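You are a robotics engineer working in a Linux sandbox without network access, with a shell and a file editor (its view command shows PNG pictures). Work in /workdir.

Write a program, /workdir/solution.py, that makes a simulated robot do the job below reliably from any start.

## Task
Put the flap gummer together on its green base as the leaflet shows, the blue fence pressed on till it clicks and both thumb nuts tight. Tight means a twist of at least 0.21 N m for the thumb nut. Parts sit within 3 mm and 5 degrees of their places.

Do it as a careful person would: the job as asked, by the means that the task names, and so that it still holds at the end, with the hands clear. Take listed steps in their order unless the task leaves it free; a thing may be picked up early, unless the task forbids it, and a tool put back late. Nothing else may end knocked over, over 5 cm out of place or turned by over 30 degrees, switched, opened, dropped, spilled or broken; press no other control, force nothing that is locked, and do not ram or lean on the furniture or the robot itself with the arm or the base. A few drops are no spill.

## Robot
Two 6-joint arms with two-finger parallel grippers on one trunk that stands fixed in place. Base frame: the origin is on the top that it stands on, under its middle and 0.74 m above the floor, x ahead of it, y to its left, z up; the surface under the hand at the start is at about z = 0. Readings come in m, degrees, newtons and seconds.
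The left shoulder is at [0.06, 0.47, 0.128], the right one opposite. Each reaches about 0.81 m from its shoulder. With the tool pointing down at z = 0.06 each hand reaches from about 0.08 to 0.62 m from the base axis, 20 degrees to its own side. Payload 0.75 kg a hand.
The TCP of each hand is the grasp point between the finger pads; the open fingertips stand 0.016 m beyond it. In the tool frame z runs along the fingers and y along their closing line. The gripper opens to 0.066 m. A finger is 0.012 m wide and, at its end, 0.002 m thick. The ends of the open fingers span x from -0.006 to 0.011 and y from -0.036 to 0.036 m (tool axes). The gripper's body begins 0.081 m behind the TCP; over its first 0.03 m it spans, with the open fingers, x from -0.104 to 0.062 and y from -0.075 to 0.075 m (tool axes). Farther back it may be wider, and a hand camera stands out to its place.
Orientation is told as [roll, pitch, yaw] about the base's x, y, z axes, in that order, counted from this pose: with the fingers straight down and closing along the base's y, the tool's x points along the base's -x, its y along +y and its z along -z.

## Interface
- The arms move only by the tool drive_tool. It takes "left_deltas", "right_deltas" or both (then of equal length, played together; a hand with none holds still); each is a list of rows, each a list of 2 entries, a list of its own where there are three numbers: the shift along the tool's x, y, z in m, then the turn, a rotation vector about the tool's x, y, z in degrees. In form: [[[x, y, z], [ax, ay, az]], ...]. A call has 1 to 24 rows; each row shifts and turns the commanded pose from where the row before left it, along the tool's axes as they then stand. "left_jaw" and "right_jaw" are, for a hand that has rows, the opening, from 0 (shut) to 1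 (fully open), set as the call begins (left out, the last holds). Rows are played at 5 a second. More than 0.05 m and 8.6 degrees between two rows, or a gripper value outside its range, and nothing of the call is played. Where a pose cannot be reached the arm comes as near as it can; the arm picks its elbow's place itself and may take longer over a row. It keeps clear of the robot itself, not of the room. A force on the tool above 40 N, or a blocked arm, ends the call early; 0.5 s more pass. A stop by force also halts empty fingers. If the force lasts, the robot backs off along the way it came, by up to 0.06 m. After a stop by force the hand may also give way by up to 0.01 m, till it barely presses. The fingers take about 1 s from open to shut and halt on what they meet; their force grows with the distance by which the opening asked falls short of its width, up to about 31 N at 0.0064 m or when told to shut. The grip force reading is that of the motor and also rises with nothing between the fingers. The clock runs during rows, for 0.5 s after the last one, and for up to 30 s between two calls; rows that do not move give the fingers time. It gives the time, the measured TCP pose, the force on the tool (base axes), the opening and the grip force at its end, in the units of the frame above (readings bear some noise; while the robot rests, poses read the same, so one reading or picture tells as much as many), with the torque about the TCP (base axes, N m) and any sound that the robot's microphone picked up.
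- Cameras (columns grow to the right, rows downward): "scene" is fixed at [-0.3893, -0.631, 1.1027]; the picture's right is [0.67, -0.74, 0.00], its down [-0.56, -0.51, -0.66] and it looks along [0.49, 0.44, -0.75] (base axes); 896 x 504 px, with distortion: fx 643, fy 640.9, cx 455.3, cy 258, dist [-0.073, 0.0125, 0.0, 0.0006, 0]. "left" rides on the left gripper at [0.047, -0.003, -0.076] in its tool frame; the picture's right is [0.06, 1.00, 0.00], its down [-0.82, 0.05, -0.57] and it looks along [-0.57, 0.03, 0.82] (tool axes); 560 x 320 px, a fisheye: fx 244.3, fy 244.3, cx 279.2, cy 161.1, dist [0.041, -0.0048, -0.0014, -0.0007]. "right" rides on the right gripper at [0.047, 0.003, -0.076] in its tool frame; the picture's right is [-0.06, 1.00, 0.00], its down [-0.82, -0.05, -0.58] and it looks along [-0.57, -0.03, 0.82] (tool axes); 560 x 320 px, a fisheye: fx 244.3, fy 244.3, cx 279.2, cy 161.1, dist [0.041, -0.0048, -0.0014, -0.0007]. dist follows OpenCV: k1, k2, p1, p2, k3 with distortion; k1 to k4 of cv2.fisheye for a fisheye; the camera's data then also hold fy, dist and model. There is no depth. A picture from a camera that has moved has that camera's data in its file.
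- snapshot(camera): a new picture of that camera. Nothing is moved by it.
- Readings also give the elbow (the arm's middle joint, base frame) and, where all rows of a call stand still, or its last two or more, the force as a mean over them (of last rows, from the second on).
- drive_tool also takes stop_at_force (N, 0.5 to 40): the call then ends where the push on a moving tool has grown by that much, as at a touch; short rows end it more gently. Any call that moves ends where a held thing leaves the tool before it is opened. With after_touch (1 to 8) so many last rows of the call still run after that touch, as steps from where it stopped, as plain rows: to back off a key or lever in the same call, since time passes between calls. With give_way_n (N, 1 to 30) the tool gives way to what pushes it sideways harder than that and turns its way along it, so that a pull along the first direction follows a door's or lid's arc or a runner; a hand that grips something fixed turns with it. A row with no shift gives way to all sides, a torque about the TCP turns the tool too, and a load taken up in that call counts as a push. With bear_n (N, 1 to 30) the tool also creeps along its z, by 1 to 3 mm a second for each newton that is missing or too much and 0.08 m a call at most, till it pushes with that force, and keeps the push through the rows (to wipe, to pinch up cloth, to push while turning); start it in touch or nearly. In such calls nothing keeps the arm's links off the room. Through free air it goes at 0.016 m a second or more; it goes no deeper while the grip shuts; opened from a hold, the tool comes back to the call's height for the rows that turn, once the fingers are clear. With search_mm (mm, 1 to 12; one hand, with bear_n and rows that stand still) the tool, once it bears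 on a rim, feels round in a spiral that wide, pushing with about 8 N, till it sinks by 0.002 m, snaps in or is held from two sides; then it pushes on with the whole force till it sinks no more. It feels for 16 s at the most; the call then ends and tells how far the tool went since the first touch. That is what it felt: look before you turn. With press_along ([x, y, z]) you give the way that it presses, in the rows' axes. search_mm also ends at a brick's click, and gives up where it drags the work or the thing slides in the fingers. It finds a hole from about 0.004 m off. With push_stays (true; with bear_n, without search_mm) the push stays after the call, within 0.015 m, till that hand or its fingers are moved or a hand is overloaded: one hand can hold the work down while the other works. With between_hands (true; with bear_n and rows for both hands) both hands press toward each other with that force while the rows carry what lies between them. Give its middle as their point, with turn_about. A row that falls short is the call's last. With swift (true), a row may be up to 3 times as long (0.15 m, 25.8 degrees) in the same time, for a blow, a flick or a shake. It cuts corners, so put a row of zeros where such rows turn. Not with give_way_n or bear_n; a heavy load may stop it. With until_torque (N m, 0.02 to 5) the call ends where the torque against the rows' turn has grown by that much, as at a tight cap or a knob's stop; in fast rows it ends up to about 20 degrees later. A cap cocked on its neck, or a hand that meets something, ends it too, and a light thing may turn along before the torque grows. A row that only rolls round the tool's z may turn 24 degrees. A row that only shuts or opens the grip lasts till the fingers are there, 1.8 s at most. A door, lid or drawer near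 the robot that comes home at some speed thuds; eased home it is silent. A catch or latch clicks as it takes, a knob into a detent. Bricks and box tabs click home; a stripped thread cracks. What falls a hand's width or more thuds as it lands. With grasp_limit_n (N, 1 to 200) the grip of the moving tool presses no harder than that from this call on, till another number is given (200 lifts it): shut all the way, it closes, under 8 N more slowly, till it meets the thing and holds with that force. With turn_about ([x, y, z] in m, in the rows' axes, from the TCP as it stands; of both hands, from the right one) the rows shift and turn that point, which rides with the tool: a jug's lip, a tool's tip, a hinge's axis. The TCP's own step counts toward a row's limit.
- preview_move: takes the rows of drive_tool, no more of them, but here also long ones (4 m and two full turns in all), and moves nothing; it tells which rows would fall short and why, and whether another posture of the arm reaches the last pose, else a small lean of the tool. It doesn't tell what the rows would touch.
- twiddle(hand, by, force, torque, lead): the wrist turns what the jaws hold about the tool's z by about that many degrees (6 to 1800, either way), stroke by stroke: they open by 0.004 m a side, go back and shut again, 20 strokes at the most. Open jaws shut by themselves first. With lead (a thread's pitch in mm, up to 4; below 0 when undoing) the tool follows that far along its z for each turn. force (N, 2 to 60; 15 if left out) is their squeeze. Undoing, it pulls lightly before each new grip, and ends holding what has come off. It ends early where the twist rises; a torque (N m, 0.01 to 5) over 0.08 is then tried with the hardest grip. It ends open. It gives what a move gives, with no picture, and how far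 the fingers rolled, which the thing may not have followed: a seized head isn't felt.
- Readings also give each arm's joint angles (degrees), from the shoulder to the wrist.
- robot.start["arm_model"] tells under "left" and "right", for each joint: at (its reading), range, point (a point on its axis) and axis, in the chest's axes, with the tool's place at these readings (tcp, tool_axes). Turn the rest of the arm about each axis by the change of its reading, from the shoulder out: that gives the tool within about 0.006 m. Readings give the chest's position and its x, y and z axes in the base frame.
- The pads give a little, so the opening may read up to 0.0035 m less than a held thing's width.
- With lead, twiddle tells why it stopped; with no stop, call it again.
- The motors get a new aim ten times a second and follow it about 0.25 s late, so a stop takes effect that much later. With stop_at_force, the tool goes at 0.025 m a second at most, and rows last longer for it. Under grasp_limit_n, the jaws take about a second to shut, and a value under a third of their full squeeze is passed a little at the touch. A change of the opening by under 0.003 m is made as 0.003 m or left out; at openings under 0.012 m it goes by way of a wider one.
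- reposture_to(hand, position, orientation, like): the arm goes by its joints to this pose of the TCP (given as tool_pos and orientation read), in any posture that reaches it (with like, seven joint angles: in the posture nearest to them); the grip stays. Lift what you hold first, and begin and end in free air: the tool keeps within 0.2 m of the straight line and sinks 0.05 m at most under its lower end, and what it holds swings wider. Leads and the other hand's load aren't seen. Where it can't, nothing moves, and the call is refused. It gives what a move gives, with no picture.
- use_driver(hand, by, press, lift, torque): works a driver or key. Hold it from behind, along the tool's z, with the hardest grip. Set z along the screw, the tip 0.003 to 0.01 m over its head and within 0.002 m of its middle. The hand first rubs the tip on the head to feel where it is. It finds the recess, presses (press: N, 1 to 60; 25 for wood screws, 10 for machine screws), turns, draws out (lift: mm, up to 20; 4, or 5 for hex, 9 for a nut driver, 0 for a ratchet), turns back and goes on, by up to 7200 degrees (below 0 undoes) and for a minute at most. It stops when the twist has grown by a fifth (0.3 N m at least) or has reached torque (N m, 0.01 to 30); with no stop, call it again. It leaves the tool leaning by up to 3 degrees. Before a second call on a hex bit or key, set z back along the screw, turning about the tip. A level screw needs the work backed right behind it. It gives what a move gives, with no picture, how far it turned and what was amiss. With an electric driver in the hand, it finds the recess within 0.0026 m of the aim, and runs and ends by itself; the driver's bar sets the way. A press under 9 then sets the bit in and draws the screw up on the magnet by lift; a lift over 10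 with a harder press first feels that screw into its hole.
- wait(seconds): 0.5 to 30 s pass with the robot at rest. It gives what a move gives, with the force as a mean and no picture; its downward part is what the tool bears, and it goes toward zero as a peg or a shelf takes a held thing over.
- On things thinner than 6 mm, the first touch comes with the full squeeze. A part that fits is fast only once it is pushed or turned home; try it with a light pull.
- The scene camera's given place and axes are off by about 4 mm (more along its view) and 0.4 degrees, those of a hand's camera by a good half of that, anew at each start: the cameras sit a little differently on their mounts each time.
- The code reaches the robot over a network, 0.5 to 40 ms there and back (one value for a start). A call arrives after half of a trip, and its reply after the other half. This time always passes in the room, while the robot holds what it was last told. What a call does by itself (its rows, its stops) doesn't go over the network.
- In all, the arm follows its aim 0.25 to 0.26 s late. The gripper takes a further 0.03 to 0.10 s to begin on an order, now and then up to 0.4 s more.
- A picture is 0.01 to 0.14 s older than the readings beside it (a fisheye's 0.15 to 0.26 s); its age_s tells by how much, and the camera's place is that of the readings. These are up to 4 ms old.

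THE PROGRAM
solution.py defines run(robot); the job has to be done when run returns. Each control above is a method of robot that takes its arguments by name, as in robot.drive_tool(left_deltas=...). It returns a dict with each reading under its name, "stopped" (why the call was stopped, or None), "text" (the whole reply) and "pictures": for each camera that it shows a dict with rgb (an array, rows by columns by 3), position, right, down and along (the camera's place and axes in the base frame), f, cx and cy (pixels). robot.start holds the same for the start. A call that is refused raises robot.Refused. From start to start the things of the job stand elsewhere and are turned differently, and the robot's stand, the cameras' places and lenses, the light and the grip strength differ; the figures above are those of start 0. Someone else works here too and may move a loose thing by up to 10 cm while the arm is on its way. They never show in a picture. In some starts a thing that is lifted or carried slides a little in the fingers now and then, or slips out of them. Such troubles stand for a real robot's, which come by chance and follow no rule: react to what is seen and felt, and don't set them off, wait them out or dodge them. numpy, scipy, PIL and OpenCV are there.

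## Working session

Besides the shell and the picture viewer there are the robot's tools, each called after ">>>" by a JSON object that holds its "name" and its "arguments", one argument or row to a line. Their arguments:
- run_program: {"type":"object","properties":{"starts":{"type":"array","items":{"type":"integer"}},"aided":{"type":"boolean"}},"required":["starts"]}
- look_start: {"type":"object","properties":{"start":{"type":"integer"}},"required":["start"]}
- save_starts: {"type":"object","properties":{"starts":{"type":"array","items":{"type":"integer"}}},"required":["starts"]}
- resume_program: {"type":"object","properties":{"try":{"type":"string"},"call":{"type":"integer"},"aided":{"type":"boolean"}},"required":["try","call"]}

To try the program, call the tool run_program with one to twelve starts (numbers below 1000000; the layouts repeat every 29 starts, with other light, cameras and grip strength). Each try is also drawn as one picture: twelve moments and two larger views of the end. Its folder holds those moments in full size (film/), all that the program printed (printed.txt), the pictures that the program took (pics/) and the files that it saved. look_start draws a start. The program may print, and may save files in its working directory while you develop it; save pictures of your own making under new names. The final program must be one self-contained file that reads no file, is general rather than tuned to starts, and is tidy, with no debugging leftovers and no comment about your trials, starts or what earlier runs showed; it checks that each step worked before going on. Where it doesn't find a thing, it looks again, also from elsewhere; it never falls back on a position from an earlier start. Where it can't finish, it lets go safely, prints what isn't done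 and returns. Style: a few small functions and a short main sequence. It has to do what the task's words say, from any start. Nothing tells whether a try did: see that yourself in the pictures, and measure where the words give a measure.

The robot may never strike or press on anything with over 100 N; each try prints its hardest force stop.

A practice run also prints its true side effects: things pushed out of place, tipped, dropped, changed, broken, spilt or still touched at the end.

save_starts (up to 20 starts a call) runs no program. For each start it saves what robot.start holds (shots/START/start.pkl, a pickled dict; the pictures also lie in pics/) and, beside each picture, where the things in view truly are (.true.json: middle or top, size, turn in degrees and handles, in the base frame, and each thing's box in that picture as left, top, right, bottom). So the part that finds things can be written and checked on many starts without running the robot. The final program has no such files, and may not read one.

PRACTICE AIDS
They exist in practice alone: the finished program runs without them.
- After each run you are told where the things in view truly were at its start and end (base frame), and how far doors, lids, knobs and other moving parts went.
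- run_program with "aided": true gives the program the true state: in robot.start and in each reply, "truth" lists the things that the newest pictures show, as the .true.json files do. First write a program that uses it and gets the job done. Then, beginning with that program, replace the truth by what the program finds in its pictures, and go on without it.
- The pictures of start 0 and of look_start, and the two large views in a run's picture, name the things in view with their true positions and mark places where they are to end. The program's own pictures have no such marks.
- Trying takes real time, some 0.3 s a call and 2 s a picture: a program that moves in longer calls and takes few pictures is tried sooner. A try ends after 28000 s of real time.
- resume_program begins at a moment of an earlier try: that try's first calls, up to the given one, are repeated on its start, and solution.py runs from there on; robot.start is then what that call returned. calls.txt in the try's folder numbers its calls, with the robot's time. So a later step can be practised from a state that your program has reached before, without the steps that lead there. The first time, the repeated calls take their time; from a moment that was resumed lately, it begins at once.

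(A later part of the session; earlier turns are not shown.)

```bash
cd /workdir && cat src/d_arm.py src/h_handling.py
```

```text
# ---------------------------------------------------------------- arms

STILL = [[0, 0, 0], [0, 0, 0]]
LIMITS = np.array([[-75.7, -40, 20, -85, 15, -168], [75.7, 79, 160, 85, 123, 168]]) * DEG


def hand_balls():
    """Balls that fill the shut hand, with some room to spare round its body: x, y, z, radius and the finger's side."""
    balls = [(x, y, -84, 19, 0) for x in (-7, 7) for y in np.linspace(-63, 63, 8)]
    balls += [(x, y, -101, 18, 0) for x in (-68, -83, -98) for y in (-11, 11)]
    balls += [(52, 0, -82, 15, 0), (40, 0, -98, 22, 0), (-5, 0, -114, 42, 0), (-85, 0, -122, 36, 0)]
    balls += [(0, 0, z, 42, 0) for z in (-150, -185, -220)]
    for z in (14.5, 11, 6, 0, -8, -18, -30, -43, -58):
        t = min((16 - z) / 61, 1.1)
        r = max(0.4 + 11 * t, 1.2)
        balls += [(x, s * (4 * t + r), z, r, s) for x in np.linspace(r - 4 - 16 * t, 10 + 16 * t - r, 3) for s in BOTH]
    return np.array(balls) * [MM, MM, MM, MM, 1]


HAND = hand_balls()


def about(axis, angles):
    """Rotation matrices about the y (1) or z (2) axis."""
    R = np.zeros(np.shape(angles) + (3, 3))
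    i, j = (axis + 1) % 3, (axis + 2) % 3
    R[..., axis, axis] = 1
    R[..., i, i] = R[..., j, j] = np.cos(angles)
    R[..., j, i] = np.sin(angles)
    R[..., i, j] = -R[..., j, i]
    return R


class Linkage:
    """An arm's geometry. Its six angles: swivel, upper arm from upright, elbow, forearm roll, wrist, hand roll."""

    def __init__(self, start, side):
        model = start['arm_model'][side]
        chain = np.array([model['point'][1], model['point'][3], model['point'][5], model['tcp']])
        self.shoulder = chain[0] + start['chest position']
        self.upper, self.fore, self.hand = norm(np.diff(chain, axis=0), axis=1)

    def joints(self, q):
        """Elbow, wrist and the forearm's axes."""
        swivel = about(2, q[..., 0])
        forearm = swivel @ about(1, q[..., 1] + q[..., 2])
        elbow = self.shoulder + self.upper * (swivel @ about(1, q[..., 1]))[..., 2]
        return elbow, elbow + self.fore * forearm[..., 2], forearm

    def forward(self, q):
        _, wrist, forearm = self.joints(q)
        T = np.tile(np.eye(4), q.shape[:-1] + (1, 1))
        T[..., :3, :3] = forearm @ about(2, q[..., 3]) @ about(1, q[..., 4]) @ about(2, q[..., 5])
        T[..., :3, 3] = wrist + self.hand * T[..., :3, 2]
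        return T

    def inverse(self, T):
        """Angles for tool poses; out of reach, the elbow comes out straight."""
        x, y, z = np.moveaxis(T[..., :3, 3] - self.hand * T[..., :3, 2] - self.shoulder, -1, 0)
        a, b = self.upper, self.fore
        elbow = np.arccos(np.clip((x * x + y * y + z * z - a * a - b * b) / (2 * a * b), -1, 1))
        upper = np.arctan2(np.hypot(x, y), z) - np.arctan2(b * np.sin(elbow), a + b * np.cos(elbow))
        swivel = np.arctan2(y, x)
        M = (about(2, swivel) @ about(1, upper + elbow)).swapaxes(-1, -2) @ T[..., :3, :3]
        return np.stack([swivel, upper, elbow, np.arctan2(M[..., 1, 2], M[..., 0, 2]),
                         np.arccos(np.clip(M[..., 2, 2], -1, 1)), np.arctan2(M[..., 2, 1], -M[..., 2, 0])], -1)

    def clearance(self, q, width, things, load=np.zeros((0, 3)), most=0.04):
        """The least gap to some things in each posture, for the arm and the points of a load in its hand."""
        tool, (elbow, wrist, _) = self.forward(q), self.joints(q)
        hand = np.vstack([HAND, np.pad(load, ((0, 0), (0, 2)))])
        local = hand[:, :3] + np.multiply.outer(width, np.outer(hand[:, 4], [0, 0.5, 0]))
        corner = self.shoulder + (about(2, q[:, 0]) @ about(1, q[:, 1] - 0.2))[..., 2] * 0.3
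        links = [corner, *(elbow + (wrist - elbow) * t for t in np.linspace(0, 0.85, 6))]
        balls = np.concatenate([local @ tool[:, :3, :3].swapaxes(1, 2) + tool[:, None, :3, 3], np.stack(links, 1)], 1)
        return clearance(balls, np.r_[hand[:, 3], [0.045] * len(links)], things, most)


def camera_pose(picture):
    u, _, v = np.linalg.svd(np.array([picture['right'], picture['down'], picture['along']]).T)
    T = pose(picture['position'])
    T[:3, :3] = u @ v
    return T


class Arm(Linkage):
    """One arm. The motors' angles are in read; q and tool are what they truly stand for."""

    def __init__(self, robot, side):
        super().__init__(robot.start, side)
        self.robot, self.side = robot, side
        self.offsets, self.sightings, self.postures = np.zeros(7), [], []
        self.take(robot.start)
        self.command, self.adrift, self.learned = self.read, True, np.zeros((2, 6))
        self.part = self.held = self.grip = self.span = None
        self.sounds = []
        picture = robot.start['pictures'][side]
        self.mount = inv(self.tool) @ camera_pose(picture)
        view = View(picture, self.mount)
        fingers = fit_pose(view, [(finger_shape(self.width), np.eye(4))], spread(3, 0.12))
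        self.mount = inv(fingers.pose) @ self.mount
        self.window = View(picture, self.mount, [(finger_shape(self.width), np.eye(4))])
        self.openness = np.minimum(cv2.distanceTransform(np.pad(self.window.clear, 1).astype(np.uint8), cv2.DIST_L2, 3) / 25, 1)

    def take(self, reply):
        turn = Rotation.from_euler('xyz', reply[self.side + '_orientation'], degrees=True).as_rotvec()
        self.read = self.inverse(pose(reply[self.side + '_tool_pos'], turn) @ DOWN)
        self.width, self.push, self.reply = reply[self.side + '_width'], reply[self.side + '_contact_force'][2], reply

    def error(self, q, offsets=None):
        """How far the joints are from their readings: a constant part, and a sag that grows with the reach."""
        offsets = self.offsets if offsets is None else offsets
        error = q * 0 + offsets[:6]
        error[..., 1] += offsets[6] * (np.sin(q[..., 1]) - 0.4)
        return error

    @property
    def q(self):
        return self.read + self.error(self.read)

    @property
    def tool(self):
        return self.forward(self.q)

    def room(self, q):
        """How far each joint is from the end of its range."""
        return np.minimum(q - self.error(q) - LIMITS[0], LIMITS[1] - q + self.error(q))

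    def allows(self, q):
        return self.room(q).min(-1) > 0

    def call(self, control, **arguments):
        """Use one of the robot's controls; gives why it stopped short, if it did."""
        try:
            self.take(getattr(self.robot, control)(**arguments))
        except self.robot.Refused as refusal:
            raise Trouble(f'{control} was refused: {refusal}')
        self.sounds.append(self.reply.get('heard') or '')
        why = self.reply['stopped'] or next((text for name, text in self.reply.items() if 'out of reach' in name), None)
        if why:
            self.lose_command()
        return why

    def rows(self, aims):
        """Rows for drive_tool that lead the motors by the joints through some angles."""
        path = [self.command]
        for aim in aims:
            line = self.forward(np.linspace(path[-1], aim, 21))
            d = vector(inv(line[:-1]) @ line[1:]) * 20
            count = max(norm(d[:, :3], axis=1).max() / 0.042, norm(d[:, 3:], axis=1).max() / (8.2 * DEG))
            path += list(np.linspace(path[-1], aim, int(count) + 2)[1:])
        poses = self.forward(np.array(path))
        return [[d[:3].tolist(), (d[3:] / DEG).tolist()] for d in (vector(inv(a) @ b) for a, b in zip(poses, poses[1:]))]

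    def play(self, aims=(), hold=0, jaw=None, **options):
        """Aim the motors at these angles in turn, then stand for some rows."""
        rows = self.rows(aims) + [STILL] * hold
        if jaw is not None:
            options[self.side + '_jaw'] = float(min(jaw / 0.066, 1))
        for first in range(0, len(rows), 24):
            if why := self.call('drive_tool', **{self.side + '_deltas': rows[first:first + 24]}, **options):
                raise Trouble(f'the {self.side} arm stopped: {why}')
        self.command = aims[-1] if len(aims) else self.command
        if abs(self.command - self.read).max() > 6 * DEG:
            self.lose_command()
            raise Trouble(f'the {self.side} arm did not get where it was sent')

    def lead(self, q, way):
        """How far a motor's aim has to be ahead of its joint: against the load, and against friction on its way."""
        upper, fore = np.sin(q[..., 1, None]), np.sin(q[..., 1, None] + q[..., 2, None])
        load = [0, 0.49, 0.12, 0, 0, 0] - upper * [0, 0.95, 0, 0, 0, 0] - fore * [0, 1.08, 0.77, 0, 0, 0]
        friction = [0.24, 0.4, 0.48, 0.12, 0.17, 0.28] + abs(upper) * [0, 0.53, 0, 0, 0, 0]
        return load * DEG + self.learned[0] + way * np.maximum(friction * DEG + self.learned[1], 0)

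    def steer(self, postures, learn=False, **options):
        """Take the joints through some postures; in free air, learn from how short of the last one they end."""
        q = np.vstack([self.q, *postures])
        way = np.clip(np.diff(q, axis=0) * len(postures) / (0.05 * DEG), -1, 1)
        self.play(q[1:] - self.error(q[1:]) + self.lead(q[1:], way), **options)
        short = np.clip(q[-1] - self.q, -0.4 * DEG, 0.4 * DEG)
        if learn and not self.adrift:
            self.learned = np.clip(self.learned + 0.15 * np.array([short, short * way[-1]]), -0.5 * DEG, 0.5 * DEG)

    def lose_command(self):
        """After a call that moved the aim by itself: guess it from the readings, as after a move down."""
        down = self.inverse(raised(self.tool, -2 * MM)) - self.q
        self.command, self.adrift = self.read + self.lead(self.q, np.clip(down / (0.05 * DEG), -1, 1)), True

    def find_command(self):
        """In free air: make sure of the motors' aim by setting it anew."""
        if self.adrift:
            aim = self.forward(self.command)
            turn = Rotation.from_matrix((aim @ DOWN)[:3, :3]).as_euler('xyz', degrees=True)
            self.adrift = False
            self.call('reposture_to', hand=self.side, position=aim[:3, 3].tolist(), orientation=turn.tolist(),
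                      like=self.reply[self.side + '_joint angles'])

    def glide(self, T, pace=8 * MM, learn=True, **options):
        """Go gently and straight to a pose."""
        d = vector(inv(self.tool) @ T)
        count = int(max(norm(d[:3]), norm(d[3:]) * 0.15) / pace) + 1
        q = self.inverse(np.array([self.tool @ step(d * k) for k in np.linspace(0, 1, count + 1)]))
        if (self.room(q[-1]) < np.array([-0.6, -2, -7, -20, -2, -6]) * DEG).any() or abs(np.diff(q, axis=0)).max() > 1:
            raise Trouble(f'the {self.side} arm does not reach')
        self.steer(q[1:], learn, **options)

    def trim(self, goal, held, tolerance):
        """Turn the wrist's joints, which move finest, till a dip would bring a held frame to a goal."""
        for _ in range(5):
            q, change = self.q, np.zeros(6)
            for _ in range(2):
                frames = self.forward(q + change + np.eye(7, 6, -1) * 1e-4) @ held
                misses = vector(inv(goal) @ frames)[:, [0, 1, 2, 5]] * [1, 1, 1, 0.06]
                slopes = (misses[1:] - misses[0]).T / 1e-4 * [0, 1, 0, 1, 1, 1]
                change -= np.linalg.solve(slopes.T @ slopes + np.eye(6) * 1e-4, slopes.T @ misses[0])
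            change[1] = 0
            say('      trim', (change / DEG).round(2), (slopes @ change / MM).round(1))  # dev
            if norm((slopes @ change)[[0, 1, 3]]) < tolerance:
                break
            self.steer([q + np.clip(change, -2 * DEG, 2 * DEG)], learn=True, hold=1)

    def dip(self, depth, learn=False):
        """Lower the hand by the upper arm alone, which adds no error to the side."""
        turn = depth / norm(self.tool[:2, 3] - self.shoulder[:2]) * np.eye(6)[1]
        self.steer(np.linspace(self.q, self.q + turn, int(abs(depth) / (4 * MM)) + 2)[1:], learn)

    def bear(self, force, rows, **options):
        """Press straight down, going as far as that takes it."""
        below = self.inverse(raised(self.tool, -0.02))
        way = unit(apply(inv(self.forward(self.read)), self.forward(below - self.error(below))[:3, 3]))
        self.call('drive_tool', **{self.side + '_deltas': [STILL] * rows}, bear_n=force, press_along=way.tolist(), **options)
        self.lose_command()
        say('      bear', force, options, brief(self.reply, self.side))  # dev

    def look(self):
        picture = self.robot.snapshot(camera=self.side)['pictures'][self.side]
        return View(picture, self.tool @ self.mount, [(finger_shape(self.width), self.tool)])

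    def note(self, view, fit):
        """Keep a sighting of the base, in place of any from much the same posture."""
        slopes = vector(inv(fit.pose) @ self.forward(self.q + np.eye(6) * 1e-4) @ inv(self.tool) @ fit.pose).T / 1e-4
        noise = inv(fit.information + np.eye(6) * 100) + slopes @ slopes.T * (0.2 * DEG) ** 2 + np.eye(6) * 1e-7
        self.sightings = [s for s in self.sightings if abs(s[0] - self.read).max() > 0.1]
        self.sightings.append((self.read, inv(self.tool) @ fit.pose, inv(np.linalg.cholesky(noise))))

    def misses(self, offsets, base):
        """How badly offsets and a pose of the base explain the sightings, in standard deviations."""
        prior = offsets / np.array([1.5, 1.5, 1.5, 2.5, 2.5, 2.5, 1]) / DEG
        if not self.sightings:
            return prior
        read, seen, weight = map(np.array, zip(*self.sightings))
        misses = np.einsum('nij,nj->ni', weight, vector(inv(self.forward(read + self.error(read, offsets)) @ seen) @ base))
        return np.r_[prior, (misses / (1 + (misses ** 2).sum(1, keepdims=True) / 30) ** 0.25).ravel()]


def calibrate(arms, base):
    """Fit both arms' joint offsets and the base's place to all sightings of the base; gives that place."""
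    def misses(x):
        return np.concatenate([arm.misses(own, flat(x[0], x[1], 0, x[2])) for arm, own in zip(arms, x[3:].reshape(2, -1))])

    x = least_squares(misses, np.r_[base[:2, 3], heading(base), arms[0].offsets, arms[1].offsets], x_scale=0.01, max_nfev=10).x
    arms[0].offsets, arms[1].offsets = x[3:].reshape(2, -1)
    return flat(x[0], x[1], 0, x[2])


# ---------------------------------------------------------------- handling

def holds(arm):
    return arm.part is not None and -5 * MM < arm.width - arm.span < 3 * MM


def pinched(held, grip):
    """The pose in the hand nearest to held that the fingers allow: they centre a part and turn it square to them."""
    return step(vector(held @ grip) * [1, 0, 1, 0, 1, 0]) @ inv(grip)


def follow(bench, arm, part):
    """Look at a lying part and bring its pose up to date."""
    kind, view, around = part.kind, arm.look(), bench.bodies(part.middle, part)
    for slide in (3, 8):
        fit = fit_part(view, kind, part.pose, around, slide, slide, 0.7 + 2 * kind.rolls)
        say('   follow %.2f %.2f %d' % (fit.share, fit.colour, fit.count), inv(part.pose) @ fit.pose)  # dev
        if fit.share > 0.55 and fit.colour > 0.2 and fit.count > 40:
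            part.pose = level(kind, fit.pose)
            return
    bench.forget(part)
    raise Trouble(f'the {kind.name} is not where it was')


def pick(bench, move):
    arm, part, kind = move.arm, move.part, move.part.kind
    planned, turn, arm.grip, arm.span = part.pose, kind.turns[move.turn], kind.grips[move.grip], kind.widths[move.grip]
    bench.travel(arm, arm.inverse(raised(part.pose @ turn @ arm.grip, LIFT)), jaw=opening(arm.span))
    for height in (24 * MM, 5 * MM):
        follow(bench, arm, part)
        if norm(planned[:2, 3] - part.middle[:2]) > 0.016 or abs(wrap(heading(planned) - heading(part.pose))) > 10 * DEG:
            raise Trouble(f'the {kind.name} has been moved')
        arm.glide(raised(part.pose @ turn @ arm.grip, height), pace=7 * MM, hold=1)
    follow(bench, arm, part)
    grasp = part.pose @ turn @ arm.grip
    upright = inv(grasp) @ flat(*grasp[:3, 3])
    arm.trim(grasp @ upright, upright, 1.2 * MM)
    for _ in range(3):
        if abs(arm.tool[2, 3] - grasp[2, 3]) > 1.2 * MM:
            arm.dip(arm.tool[2, 3] - grasp[2, 3], learn=True)
    say('   grasp miss', inv(arm.tool) @ grasp)  # dev
    arm.play(hold=2, jaw=0)
    arm.part, arm.held = part, pinched(inv(arm.tool) @ part.pose @ turn, arm.grip)
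    say('   width %.1f' % (arm.width / MM), arm.held @ arm.grip)  # dev
    if not holds(arm):
        raise Trouble(f'the fingers missed the {kind.name}')
    arm.glide(raised(arm.tool, LIFT), pace=12 * MM, learn=False, hold=1)
    check_hold(bench, arm, arm.look(), 1.5)


def check_hold(bench, arm, view, doubt=0.6):
    """See how the part sits in the fingers; it may have slid."""
    if not holds(arm):
        raise Trouble(f'the {arm.part.kind.name} has slipped out')
    held = pinched(arm.held, arm.grip)
    body, around = [(arm.part.shape, arm.tool @ held)], bench.bodies(arm.tool[:3, 3])
    fit = fit_pose(view, body, seen_from(held, spread([doubt, 0.3, doubt], [0.3, doubt, 0.3])), around, coarse=False)
    say('   held %.2f %d' % (fit.share, fit.count), inv(arm.tool) @ fit.pose @ arm.grip)  # dev
    if fit.share < 0.75:
        wide = fit_pose(view, body, seen_from(held, spread([4, 0.4, 4], [0.4, 6, 0.4])), around)
        if wide.share > fit.share + 0.12 and wide.count > 1.2 * fit.count:
            say('   held WIDE %.2f %d' % (wide.share, wide.count), inv(arm.tool) @ wide.pose @ arm.grip)  # dev
            fit = wide
    arm.held = inv(arm.tool) @ fit.pose


def release(arm, rise):
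    """Open the fingers a little and draw them straight up."""
    part = arm.part
    part.pose, arm.part = level(part.kind, arm.tool @ arm.held), None
    arm.steer([arm.q], hold=2, jaw=arm.span + 9 * MM)
    top = raised(arm.tool, rise)
    arm.glide(raised(arm.tool, 0.02), pace=5 * MM, learn=False)
    arm.glide(top, pace=15 * MM, learn=False, hold=1)


def height(arm, goal):
    """How high the held part is over a goal."""
    return (inv(goal) @ arm.tool @ arm.held)[2, 3]


def lower(arm, goal, force):
    """Take the held part straight down toward a goal, till it bears on something."""
    aim = height(arm, goal)
    while arm.push < force and aim > -10 * MM:
        aim = max(aim - 12 * MM, min(aim - 2.5 * MM, -1 * MM))
        arm.glide(raised(goal @ inv(arm.held), aim), pace=4.5 * MM, learn=False)
        say('   lowered %.0f' % (aim / MM), inv(goal) @ arm.tool @ arm.held, brief(arm.reply, arm.side))  # dev


def put_down(bench, arm, goal):
    bench.travel(arm, arm.inverse(raised(goal @ inv(arm.held), LIFT)))
    check_hold(bench, arm, arm.look())
    arm.glide(raised(goal @ inv(arm.held), 10 * MM))
    lower(arm, raised(goal, 1.5 * MM), 5)
    release(arm, LIFT)


def view_of_base(bench, arm, view, base, around):
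    fit = fit_base(bench, view, base, seen_from(inv(arm.tool) @ base, spread(2, 0.25)), around)
    say('   base %.2f %d' % (fit.share, fit.count), inv(base) @ fit.pose)  # dev
    return fit


def line_up(bench, arm, entry, base):
    """Bring the held part just over the pose entry on the base; gives the base's pose as seen from there."""
    for _ in range(5):
        view = arm.look()
        check_hold(bench, arm, view)
        fit = view_of_base(bench, arm, view, base, [(arm.part.shape, arm.tool @ arm.held)])
        if fit.share < 0.45:
            raise Trouble('the base does not show as it should')
        base = fit.pose
        miss = vector(inv(base @ entry) @ arm.tool @ arm.held)
        say('  over entry', step(miss))  # dev
        if 1.5 * MM < miss[2] < 9 * MM and norm(miss[:2]) < 4 * MM and norm(miss[3:5]) < 1.6 * DEG:
            break
        arm.glide(raised(base @ entry @ inv(arm.held), max(5 * MM, 0.15 * miss[2])), pace=6 * MM, hold=1)
    arm.trim(base @ entry, arm.held, 0.9 * MM)
    return base


def slide_home(bench, arm, goal):
    """Slide the held part down its guides, feeling for the way where it catches. Gives whether it got there."""
    for catches in range(5):
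        lower(arm, goal, 7)
        if height(arm, goal) < (1.4 + 0.4 * catches) * MM:
            return True
        if catches % 2 == 0 and height(arm, goal) > 3.5 * MM:
            arm.bear(6, 4, search_mm=3)
        else:
            aside = flat(yaw=2.4 * catches)[:3, 0] * 1.2 * MM
            arm.glide(pose(aside) @ raised(goal @ inv(arm.held), height(arm, goal) + 4 * MM), learn=False)
            arm.dip(7 * MM)
        say('  caught', catches, inv(goal) @ arm.tool @ arm.held, brief(arm.reply, arm.side))  # dev
    return False


def engage(bench, arm, seat, place):
    """Set the held part on its guides and slide it down them; gives the base's pose as seen from there."""
    base, entry = bench.base, raised(place, seat.entry)
    for _ in range(3):
        base = line_up(bench, arm, entry, base)
        arm.dip(height(arm, base @ entry) + min(6 * MM, seat.entry - seat.stop))
        say('  dipped', inv(base @ entry) @ arm.tool @ arm.held, brief(arm.reply, arm.side))  # dev
        if slide_home(bench, arm, base @ raised(place, seat.stop)):
            return base
        arm.glide(raised(base @ entry @ inv(arm.held), 20 * MM), pace=5 * MM, learn=False)
        arm.find_command()
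        arm.play(hold=1)
    raise Trouble(f'the {seat.kind.name} does not go onto its guides')


def press_fence(arm):
    """Press the fence till it clicks, no harder than that takes: it overhangs the board's posts."""
    for force in (8, 10, 12, 15, 18):
        if 'snap' not in ' '.join(arm.sounds):
            arm.bear(force, 8)
    if 'snap' not in ' '.join(arm.sounds):
        raise Trouble('the paper fence does not click')


def tighten(arm, goal):
    for _ in range(7):
        why = arm.call('twiddle', hand=arm.side, by=1800, force=15, torque=0.3, lead=1.25)
        say(brief(arm.reply, arm.side), arm.reply[arm.side + '_wrist_torque'], [t for t in arm.reply.get('truth', []) if 'nut' in t['name']])  # dev
        say('  turned', inv(goal) @ arm.tool @ arm.held)  # dev
        arm.look()  # dev
        if why or height(arm, goal) < -3 * MM:
            break
    arm.lose_command()


def insert(bench, move):
    arm, seat, place = move.arm, move.seat, inv(bench.base) @ move.goal
    bench.travel(arm, arm.inverse(raised(move.goal @ inv(arm.held), seat.hover)))
    arm.sounds.clear()
    base = engage(bench, arm, seat, place)
    if seat.kind is FENCE:
        press_fence(arm)
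    if seat.kind is NUT:
        tighten(arm, base @ place)
    release(arm, seat.hover)
    view = arm.look()
    fit = view_of_base(bench, arm, view, bench.base, [(seat.kind.shape, bench.base @ seat.pose)])
    seen = fit_part(view, seat.kind, fit.pose @ seat.pose, [(shape, fit.pose @ inv(bench.base) @ T) for shape, T in bench.built()], 2, 2, 2)
    say('  check base %.2f part %.2f %.2f %d' % (fit.share, seen.share, seen.colour, seen.count), inv(fit.pose @ seat.pose) @ seen.pose)  # dev
    move.part.seat = seat
    if fit.share > 0.7:
        arm.note(view, fit)
        bench.base = calibrate(bench.arms, bench.base)


def carry(bench, move):
    if move.part is None:
        raise Trouble('no hand can take the part')
    say(f'MOVE {move.part.kind.name} {move.arm.side} score {move.score:.1f} {"seat" if move.seat else "relay"} grip', move.part.kind.grips[move.grip] @ DOWN, 'from', move.part.pose, 'to', move.goal)  # dev
    pick(bench, move)
    if move.seat:
        insert(bench, move)
    else:
        put_down(bench, move.arm, move.goal)


def recover(bench):
    """After some trouble: lay down what is still held, and raise the hands."""
    for arm in bench.arms:
        if arm.part and not holds(arm):
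            arm.part.pose = arm.tool @ arm.held
            bench.forget(arm.part)
            arm.part = None
            arm.play(hold=2, jaw=0.04)
        if arm.tool[2, 3] < 0.16:
            arm.glide(raised(arm.tool, LIFT))
        if arm.part:
            things = bench.obstacles()
            spots, scores = free_spots(bench, arm.part.kind, things, True)
            scores = scores + ease(arm, spots @ inv(arm.held), LIFT, opening(arm.span), things)
            put_down(bench, arm, spots[scores.argmax()])


def fill(bench, seat):
    """Carry parts till a seat is filled."""
    checkpoint(bench, seat)  # dev
    for _ in range(4):
        try:
            if not bench.loose(seat.kind):
                search(bench, seat.kind, bench.lost.get(seat.kind, bench.base[:3, 3]))
            carry(bench, next_move(bench, seat))
        except Trouble as trouble:
            print(trouble)
            recover(bench)
        if any(part.seat is seat for part in bench.parts):
            return
    raise Trouble(f'the {seat.kind.name} would not go to its place')


def run(robot):
    bench = Bench(robot)
    find_base(bench)
    survey(bench)
    say('base', bench.base)  # dev
    for arm in bench.arms: say('offsets', (arm.offsets / DEG).round(1))  # dev
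    for part in bench.parts: say(part.kind.name, part.pose)  # dev
    for seat in LEAFLET:
        fill(bench, seat)
    for arm in bench.arms:
        bench.park(arm)
```

```bash
cd /workdir && cat src/c_vision.py src/e_room.py
```

```text
# ---------------------------------------------------------------- pictures

class View:
    """A picture, scaled so that the table reads (1, 1, 1), with its camera and what hides parts of it."""

    def __init__(self, picture, camera, hiding=()):
        self.pose, self.hiding = camera, list(hiding)
        self.focal = np.array([picture['f'], picture['fy']])
        self.centre = np.array([picture['cx'], picture['cy']])
        self.dist, self.fisheye = np.array(picture['dist'], float), picture['model'] == 'fisheye'
        self.rgb, self.range = picture['rgb'], 0.6 if self.fisheye else 3.0
        self.size = np.array(self.rgb.shape[1::-1])
        self.image = self.rgb.astype(np.float32) / self.table_colour()
        self.slopes = {}

    def lens(self, square):
        k = self.dist if self.fisheye else np.r_[self.dist[[0, 1, 4]], 0]
        return 1 + square * (k[0] + square * (k[1] + square * (k[2] + square * k[3])))

    def project(self, points):
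        """Pixels of points in the room."""
        X = (points - self.pose[:3, 3]) @ self.pose[:3, :3]
        r = np.hypot(X[..., 0], X[..., 1]) + 1e-9
        off_axis = np.minimum(np.arctan2(r, X[..., 2]), 1.5 if self.fisheye else 1.0)
        a = off_axis if self.fisheye else np.tan(off_axis)
        return X[..., :2] * (a * self.lens(a * a) / r)[..., None] * self.focal + self.centre

    def rays(self, pixels):
        m = (pixels - self.centre) / self.focal
        a = r = norm(m, axis=-1) + 1e-9
        for _ in range(4):
            a = r / self.lens(np.minimum(a * a, 2.2))
        a = a if self.fisheye else np.arctan(a)
        return np.concatenate([m * (np.sin(a) / r)[..., None], np.cos(a)[..., None]], -1) @ self.pose[:3, :3].T

    def ground(self, pixels, z=0.0):
        """Where the rays of these pixels meet the level z."""
        rays, eye = self.rays(pixels), self.pose[:3, 3]
        return eye + rays * ((z - eye[2]) / np.minimum(rays[..., 2], -0.02))[..., None]

    def inside(self, pixels, margin=3):
        within = ((pixels >= margin) & (pixels < self.size - 1 - margin)).all(-1)
        return within & (norm(pixels - self.centre, axis=-1) < 276 - margin) if self.fisheye else within

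    def grid(self, gap):
        return np.stack(np.meshgrid(*(np.arange(0, n, gap) for n in self.size)), -1)

    def table_colour(self):
        spots = self.ground(self.grid(4))
        rgb = self.rgb[::4, ::4].astype(np.float32) + 1
        tint = rgb[..., 2] / rgb[..., 0]
        likely = (abs(spots[..., 0] - 0.27) < 0.33) & (abs(spots[..., 1]) < 0.7) & (tint > 0.62) & (tint < 1.0)
        likely &= rgb[..., 1] > 0.62 * np.percentile(rgb[..., 1], 92)
        return np.median(rgb[likely] if likely.sum() > 50 else rgb.reshape(-1, 3), axis=0)

    @cached_property
    def clear(self):
        """Which pixels show the room, and not the fingers or the lens's rim."""
        pixels = self.grid(4).astype(float) + 1.5
        hidden = self.trace(self.rays(pixels).reshape(-1, 3), self.hiding)[1].reshape(pixels.shape[:2]) >= 0
        hidden = cv2.dilate((hidden | ~self.inside(pixels, 0)).astype(np.uint8), np.ones((3, 3)))
        return cv2.resize(1 - hidden, tuple(self.size), interpolation=cv2.INTER_NEAREST).astype(np.float32)

    def slope(self, blur):
        """Colour gradients along the columns and rows, scaled to the height of a step."""
        if blur not in self.slopes:
            soft = cv2.GaussianBlur(self.image, (0, 0), blur) * np.hypot(blur, 1.3) * 2.5 / 8
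            self.slopes[blur] = np.stack([cv2.Sobel(soft, -1, 1, 0), cv2.Sobel(soft, -1, 0, 1)], 2)
        return self.slopes[blur]

    def trace(self, rays, bodies):
        """For each ray: the distance to the nearest body, that body's number, its colour and its normal."""
        depth, which = np.full(len(rays), np.inf), np.full(len(rays), -1)
        colour, normal = np.tile(SHADED_TABLE, (len(rays), 1)), np.tile(UP, (len(rays), 1))
        for index, (shape, T) in enumerate(bodies):
            d, face = shape.cast(apply(inv(T), self.pose[:3, 3]), rays @ T[:3, :3])
            hit = d < depth
            depth[hit], which[hit] = d[hit], index
            colour[hit] = np.array([COLOURS[name][:4] for name in shape.colours])[shape.owner[face[hit]]]
            normal[hit] = shape.normals[face[hit]] @ T[:3, :3].T if shape.faceted else UP
        colour[:, :3] *= 0.68 + 0.32 * normal[:, 2:]
        return depth, which, colour, normal


class Edges:
    """Points along the visible edges of some bodies, with the step in colour to expect across each."""

    def __init__(self, view, bodies, around=(), gap=2.5, most=900):
        eye = view.pose[:3, 3]
        ends = np.vstack([apply(T, shape.ends[shape.outline(apply(inv(T), eye))]) for shape, T in bodies])
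        tips = view.project(ends)
        length = np.minimum(norm(tips[:, 1] - tips[:, 0], axis=1), 500)
        total = np.r_[0, np.cumsum(length)]
        marks = np.arange(gap / 2, total[-1], max(gap, total[-1] / most / 3))
        i = np.searchsorted(total, marks) - 1
        along = ends[i, 1] - ends[i, 0]
        points = ends[i, 0] + along * ((marks - total[i]) / length[i])[:, None]
        keep = view.inside(view.project(points))
        points, along = points[keep], along[keep]
        pixels = view.project(points)
        across = unit(view.project(points + 1e-3 * along) - pixels)[:, ::-1] * [1, -1]
        rays = view.rays(pixels + np.array([0, -1, 1])[:, None, None] * across).reshape(-1, 3)
        depth, which, colour, normal = (a.reshape(3, len(points), *a.shape[1:])
                                        for a in view.trace(rays, [*bodies, *around]))
        distance = norm(points - eye, axis=1)
        ours = (which >= 0) & (which < len(bodies))
        keep = (depth[0] > distance - 1.2 * MM) & ours[1:].any(0) & (ours | (depth > distance - 4 * MM)).all(0)
        change = colour[2, :, :3] - colour[1, :, :3]
        keep &= (norm(change, axis=1) > 0.12) | ((normal[1] * normal[2]).sum(1) < 0.7)
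        for margin in (-3, 3):
            keep[keep] = view.trace(view.rays(pixels[keep] + margin * across[keep]), view.hiding)[1] < 0
        self.points, self.pixels, self.across = points[keep], pixels[keep], across[keep]
        change = change[keep]
        self.expected = unit(change - 0.7 * change.mean(1, keepdims=True))
        self.height = (change * self.expected).sum(1)
        self.sure = np.minimum(self.height / 0.18, 1) * colour[1:, keep, 3].min(0)
        shaded = self.points[:, 2] < min(ends[..., 2].min() + 2.5 * MM, 9 * MM)
        self.weight = np.where(shaded, 0.25, 1.0) * (self.sure + 0.2)

    def response(self, steps):
        """How well measured colour steps (edge by sample by 3) fit the expected ones."""
        signed = (steps * self.expected[:, None]).sum(-1)
        return self.sure[:, None] * signed + (1 - self.sure[:, None]) * norm(steps, axis=-1)

    def motion(self, view, frame):
        """Pixel shifts of the points for each of the six small motions of a frame."""
        local = apply(inv(frame), self.points)
        moved = [view.project(apply(frame @ step(d), local)) for d in np.eye(6) * 1e-5]
        return (np.stack(moved, -1) - self.pixels[..., None]) / 1e-5

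    def match(self, view, reach):
        """Distance across each edge to the step that fits best, and that step's height."""
        offsets = np.arange(-reach - 0.5, reach + 0.51, 0.5)
        where = (self.pixels[:, None] + offsets[:, None] * self.across[:, None]).astype(np.float32)
        slopes = view.slope(0.8)
        steps = sum(cv2.remap(slopes[:, :, k], where, None, cv2.INTER_CUBIC) * self.across[:, k, None, None]
                    for k in (0, 1))
        g = np.maximum(self.response(steps), 0)
        before, here, after = g[:, :-2], g[:, 1:-1], g[:, 2:]
        peaks = ((here >= before) & (here > after)) * here
        best = (np.sqrt(peaks) * np.exp(-0.8 * (offsets[1:-1] / reach) ** 2)).argmax(1)
        fine = 0.25 * (before - after) / np.minimum(before - 2 * here + after, -1e-6)
        rows = np.arange(len(best))
        return offsets[1:-1][best] + np.clip(fine[rows, best], -0.3, 0.3), peaks[rows, best]


def spread(shift, turn):
    """The covariance of a pose that may be off by so many mm and degrees, about or along each axis."""
    return np.diag(np.r_[np.ones(3) * shift * MM, np.ones(3) * turn * DEG] ** 2)


def seen_from(T, doubt):
    """The covariance of a frame's pose, turned into that of a frame that rides on it at T."""
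    slopes = vector(inv(T) @ np.array([step(d) for d in np.eye(6) * 1e-4]) @ T).T / 1e-4
    return slopes @ doubt @ slopes.T


class Fit:
    """A fitted pose, with its information matrix and the share and number of edge points that agree."""

    def __init__(self, T, information=np.zeros((6, 6)), share=0.0, count=0):
        self.pose, self.information, self.share, self.count = T, information, share, count


def search_edges(view, edges, frame, doubt):
    """The small motion of a frame that lays the edges best on the picture, by sampling ever more narrowly."""
    random = np.random.default_rng(0)
    pick = np.sort(random.permutation(len(edges.points))[:260])
    motion, sure = edges.motion(view, frame)[pick], edges.sure[pick, None]
    height, across = edges.height[pick, None], edges.across[pick]
    mean, root = np.zeros(6), np.linalg.cholesky(doubt)
    for count in (1500, 700, 400, 300, 300):
        blur = np.clip(np.median(norm(motion @ root, axis=(1, 2))) / 4, 1, 4).round()
        tries = np.vstack([mean, mean + random.normal(size=(count, 6)) @ root.T])
        at = edges.pixels[pick, :, None] + motion @ tries.T
        u, v = (np.clip(at[:, k] + 0.5, 0, view.size[k] - 1).astype(int) for k in (0, 1))
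        steps = np.einsum('ptkc,pk->ptc', view.slope(blur)[v, u], across.astype(np.float32))
        signed = np.einsum('ptc,pc->pt', steps, edges.expected[pick])
        response = sure * signed + (1 - sure) * norm(steps, axis=-1)
        weight = np.sqrt(height + 0.1) * edges.weight[pick, None]
        score = (weight * np.tanh(1.5 * response / (height + 0.15))).sum(0) / weight.sum()
        score -= 0.004 * (tries @ inv(doubt) * tries).sum(1)
        best = tries[np.argsort(-score)[:count // 40]]
        mean = best[:3].mean(0)
        root = np.linalg.cholesky(0.9 * np.cov(best.T) + 0.1 * root @ root.T)
    return best[0]


def fit_pose(view, bodies, doubt, around=(), coarse=True):
    """Move bodies together till their edges lie on the picture. doubt: the covariance of the first one's pose."""
    first = frame = bodies[0][1]
    for reach in ((None, 3.5, 2.5, 2.0) if coarse else (3.5, 2.5, 2.0)):
        edges = Edges(view, [(shape, frame @ inv(first) @ T) for shape, T in bodies], around)
        if len(edges.points) < 12:
            return Fit(first)
        if reach is None:
            frame = frame @ step(search_edges(view, edges, frame, doubt))
            continue
        offset, height = edges.match(view, reach)
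        slope = np.einsum('pk,pkm->pm', edges.across, edges.motion(view, frame))
        weight, change = np.clip((height - 0.02) / 0.14, 0, 1) * edges.weight, np.zeros(6)
        prior, gone = inv(doubt), vector(inv(first) @ frame)
        for _ in range(8):
            robust = weight / (1 + ((offset - slope @ change) / (0.22 * reach)) ** 2)
            information = slope.T @ (slope * robust[:, None])
            change = np.linalg.solve(information + prior, slope.T @ (robust * offset) - prior @ gone)
        frame = frame @ step(change)
        agree = (abs(offset - slope @ change) < 1.0) & (height > 0.025 + 0.2 * edges.height * edges.sure)
        result = Fit(frame, information, np.average(agree, weights=edges.weight), agree.sum())
    return result


def likeness(image, name):
    """How well each pixel has a colour of the kit, from 0 to 1."""
    *colour, _, hue_range, light_range = COLOURS[name]
    total = image.sum(-1, keepdims=True) + 0.02
    hue = ((image / total - np.float32(colour) / sum(colour)) ** 2).sum(-1) / hue_range ** 2
    light = np.log(total[..., 0] / sum(colour)) ** 2 / light_range ** 2
    return 1 / (1 + (hue + light) ** 2)


def match_probes(probes, yaws, cell):
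    """The best sum of probes (map, x, y, weight) about each cell of some maps, and the turn at which it comes."""
    pad = int(max(np.hypot(x, y) for _, x, y, _ in probes) / cell) + 2
    padded = {id(layer): np.pad(layer.astype(np.float32), pad) for layer, *_ in probes}
    h, w = probes[0][0].shape
    best, turn = np.zeros((2, h, w), np.float32)
    for yaw in yaws:
        score = np.zeros_like(best)
        for layer, x, y, weight in probes:
            j, i = (apply(flat(yaw=yaw), np.array([x, y, 0]))[:2] / cell).round().astype(int) + pad
            cv2.scaleAdd(padded[id(layer)][i:i + h, j:j + w], weight, score, score)
        turn[score > best], best = yaw, np.maximum(best, score)
    return best, turn


def spot(view, kind, middle, reach, most=4, covers=()):
    """Likely poses, with scores, of a kind that lies within reach of a point: by its colour, outline and holes."""
    length, width, top = kind.face
    cell = 2.5 * MM if kind.holes is not None else width / 12
    steps = np.arange(-reach - length / 2, reach + length / 2, cell)
    cells = np.stack(np.meshgrid(middle[0] + steps, middle[1] + steps, top), -1)[:, :, 0].astype(np.float32)
    pixels = view.project(cells).astype(np.float32)
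    clear = view.clear.copy()
    for shape, T in covers:
        cv2.fillConvexPoly(clear, cv2.convexHull(view.project(apply(T, shape.ends[:72, 0])).astype(np.int32)), 0)
    seen = cv2.remap(clear, pixels, None, cv2.INTER_NEAREST) * (norm(cells - view.pose[:3, 3], axis=-1) < view.range)
    x, y, w, h = cv2.boundingRect(seen.astype(np.uint8))
    if min(w, h) < 8:
        return []
    cells, pixels, seen = (a[y:y + h, x:x + w] for a in (cells, pixels, seen))
    image = cv2.remap(view.image, pixels, None, cv2.INTER_LINEAR)
    like = (likeness(image, kind.colour) - 0.5) * seen
    face, rim = cv2.blur(like, (int(0.4 * width / cell) * 2 + 1,) * 2), cv2.blur(like, (3, 3))
    along, gap = np.linspace(-1, 1, int(length / width) + 1), 2.2 * cell
    probes = [(face, a * (length - width) / 2, 0, 1 / len(along)) for a in along]
    probes += [(rim, a * length * 0.4, s * (width / 2 + gap), -0.1) for a in (-1, 0, 1) for s in BOTH]
    probes += [(rim, s * (length / 2 + gap), t * width / 4, -0.1) for s in BOTH for t in BOTH]
    if kind.holes is not None:
        grey = image.mean(-1) + 0.03
        dots = 1 - grey / cv2.morphologyEx(grey, cv2.MORPH_CLOSE, cv2.getStructuringElement(cv2.MORPH_ELLIPSE, (7, 7)))
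        dots = np.minimum(cv2.GaussianBlur(dots * seen, (0, 0), 1.0), 0.4)
        probes += [(dots, s * kind.holes * MM, 0, 0.6) for s in BOTH]
    yaws = np.linspace(-0.1, 0.1, 5) if kind is BASE else np.arange(0, np.pi, 3.5 * cell / length)
    best, turn = match_probes(probes, yaws, cell)
    peaks = (best >= cv2.dilate(best, np.ones((9, 9)))) & (best > 0.3) & (norm(cells[..., :2] - middle[:2], axis=-1) < reach)
    found = sorted(zip(best[peaks], turn[peaks], cells[peaks]), key=lambda peak: -peak[0])[:most]
    return [(score, flat(*at[:2], kind.rise, yaw)) for score, yaw, at in found]


def colour_match(view, shape, T, around):
    """How well the picture has the shape's colours where the shape would show."""
    corners = view.project(apply(T, shape.ends[:, 0]))
    pixels = np.stack(np.meshgrid(*np.linspace(corners.min(0), corners.max(0), 40).T), -1).reshape(-1, 2)
    pixels = pixels[view.inside(pixels)]
    _, which, colour, _ = view.trace(view.rays(pixels), [(shape, T), *around, *view.hiding])
    u, v = pixels.round().astype(int).T
    scores = []
    for name in set(shape.colours) - {'steel', 'hole'}:
        shown = (which == 0) & (norm(unit(colour[:, :3]) - unit(np.array(COLOURS[name][:3])), axis=1) < 1e-3)
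        if shown.sum() > 5:
            scores.append(likeness(view.image[v[shown], u[shown]], name).mean())
    return np.prod(scores) ** (1 / len(scores)) if scores else 0.0


def fit_part(view, kind, T, around=(), slide=4, depth=3, tilt=1, ways=(0,)):
    """Fit a part that lies near the pose T, trying it turned in the given ways. The share also tells its colour."""
    fits = []
    for way in ways:
        start = T @ flat(yaw=way)
        doubt = spread([slide, slide, 1], [min(tilt, 2), tilt, 3.5])
        ray = unit(apply(inv(start), view.pose[:3, 3]))
        doubt[:3, :3] += np.outer(ray, ray) * (depth * MM / ray[2]) ** 2
        fit = fit_pose(view, [(kind.shape, start)], doubt, around)
        fit.colour = colour_match(view, kind.shape, fit.pose, around)
        fits.append(fit)
    return max(fits, key=lambda fit: fit.share * fit.count ** 0.5 * (fit.colour + 0.2))


# ---------------------------------------------------------------- the room

def upright(height, T, pad):
    return Thing(Shape(slab(1, 1, 0, height, 'black')), T, pad)


def level_at(height):
    return Thing(Shape(slab(4000, 4000, -1000, 0, 'table')), flat(z=height))


class Room:
    """A chart of where the table is bare, and the walls, leaflets and parts of the robot that stand on it."""

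    CELL = 5 * MM

    def __init__(self, arms):
        self.cells = np.stack(np.meshgrid(np.arange(-0.15, 0.95, self.CELL), np.arange(-0.9, 1.0, self.CELL), 0), -1)[:, :, 0]
        self.sum, self.weight = np.zeros((2, *self.cells.shape[:2]))
        self.known = self.sum > 0
        self.robot = [upright(20, flat(), 0.054), upright(70, flat(), 0.042), upright(500, flat(z=0.095) @ tilted(lean=-19), 0.03)]
        plate = Shape(slab(204, 90, 0, 20, 'black'), slab(90, 204, 0, 20, 'black'), slab(160, 160, 0, 20, 'black'))
        for arm in arms:
            self.robot += [Thing(plate, flat(*arm.shoulder[:2])), upright(90, flat(*arm.shoulder[:2]), 0.07)]
        self.span = abs(arms[0].shoulder[1]) + 0.105

    def chart(self, view):
        pixels = view.project(self.cells).astype(np.float32)
        distance = norm(self.cells - view.pose[:3, 3], axis=-1)
        weight = cv2.remap(view.clear, pixels, None, cv2.INTER_NEAREST) * (distance < view.range + 0.1) / distance ** 8
        self.sum += weight * cv2.remap(likeness(cv2.GaussianBlur(view.image, (0, 0), 1), 'table'), pixels, None, cv2.INTER_LINEAR)
        self.weight += weight
        self.bare = cv2.morphologyEx((self.sum > 0.62 * self.weight).astype(np.uint8), cv2.MORPH_OPEN, np.ones((2, 2))) > 0
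        self.erase([])
        x, y, _ = self.cells[self.free > 0.02].T
        self.corner = np.array([max(x.max(), 0.6), max(y.max(), self.span - 0.02)]) + 0.02
        walls = Shape(box(0, 1000, -3000, 1000, -1000, 2000, 'table'), box(-3000, 1000, 0, 1000, -1000, 2000, 'table'))
        self.things = [*self.robot, Thing(walls, flat(*self.corner)), *self.leaflets()]

    def erase(self, things):
        """Take things that are known by themselves off the chart, with their shadows."""
        self.known |= clearance(self.cells[:, :, None] + 0.01 * UP, 0, things) < 0.02
        self.free = cv2.distanceTransform((self.bare | self.known).astype(np.uint8), cv2.DIST_L2, 5) * self.CELL

    def leaflets(self):
        """Leaflets lean back toward the wall from a long straight edge with bare table before it and at its ends."""
        layer = cv2.GaussianBlur(np.where(self.weight > 0, self.bare - 0.5, 0), (0, 0), 1.5)
        probes = [(layer, x, y, weight / 27) for y in np.linspace(-0.19, 0.19, 9)
                  for x, weight in ((-0.01, 1), (0.01, -1), (0.06, -0.5), (0.12, -0.5))]
        probes += [(layer, 0.015, s * y, weight / 9) for s in BOTH for y, weight in ((0.222, 1), (0.198, -1))]
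        best, turn = match_probes(probes, np.arange(-10, 10.1) * DEG, self.CELL)
        best *= abs(self.corner[0] - 0.22 - self.cells[..., 0]) < 0.11
        peaks = (best >= cv2.dilate(best, np.ones((81, 41)))) & (best > 0.4)
        sheet = Shape(box(0, 100, -212, 212, 0, 305, 'white'))
        return [Thing(sheet, flat(*at, yaw) @ tilted(lean=26)) for at, yaw in zip(self.cells[peaks], turn[peaks])]

    def room_at(self, points):
        """How far these points are from anything but bare table."""
        j, i, _ = np.moveaxis(((points - self.cells[0, 0]) / self.CELL).round().astype(int), -1, 0)
        return self.free[np.clip(i, 0, self.free.shape[0] - 1), np.clip(j, 0, self.free.shape[1] - 1)]
```

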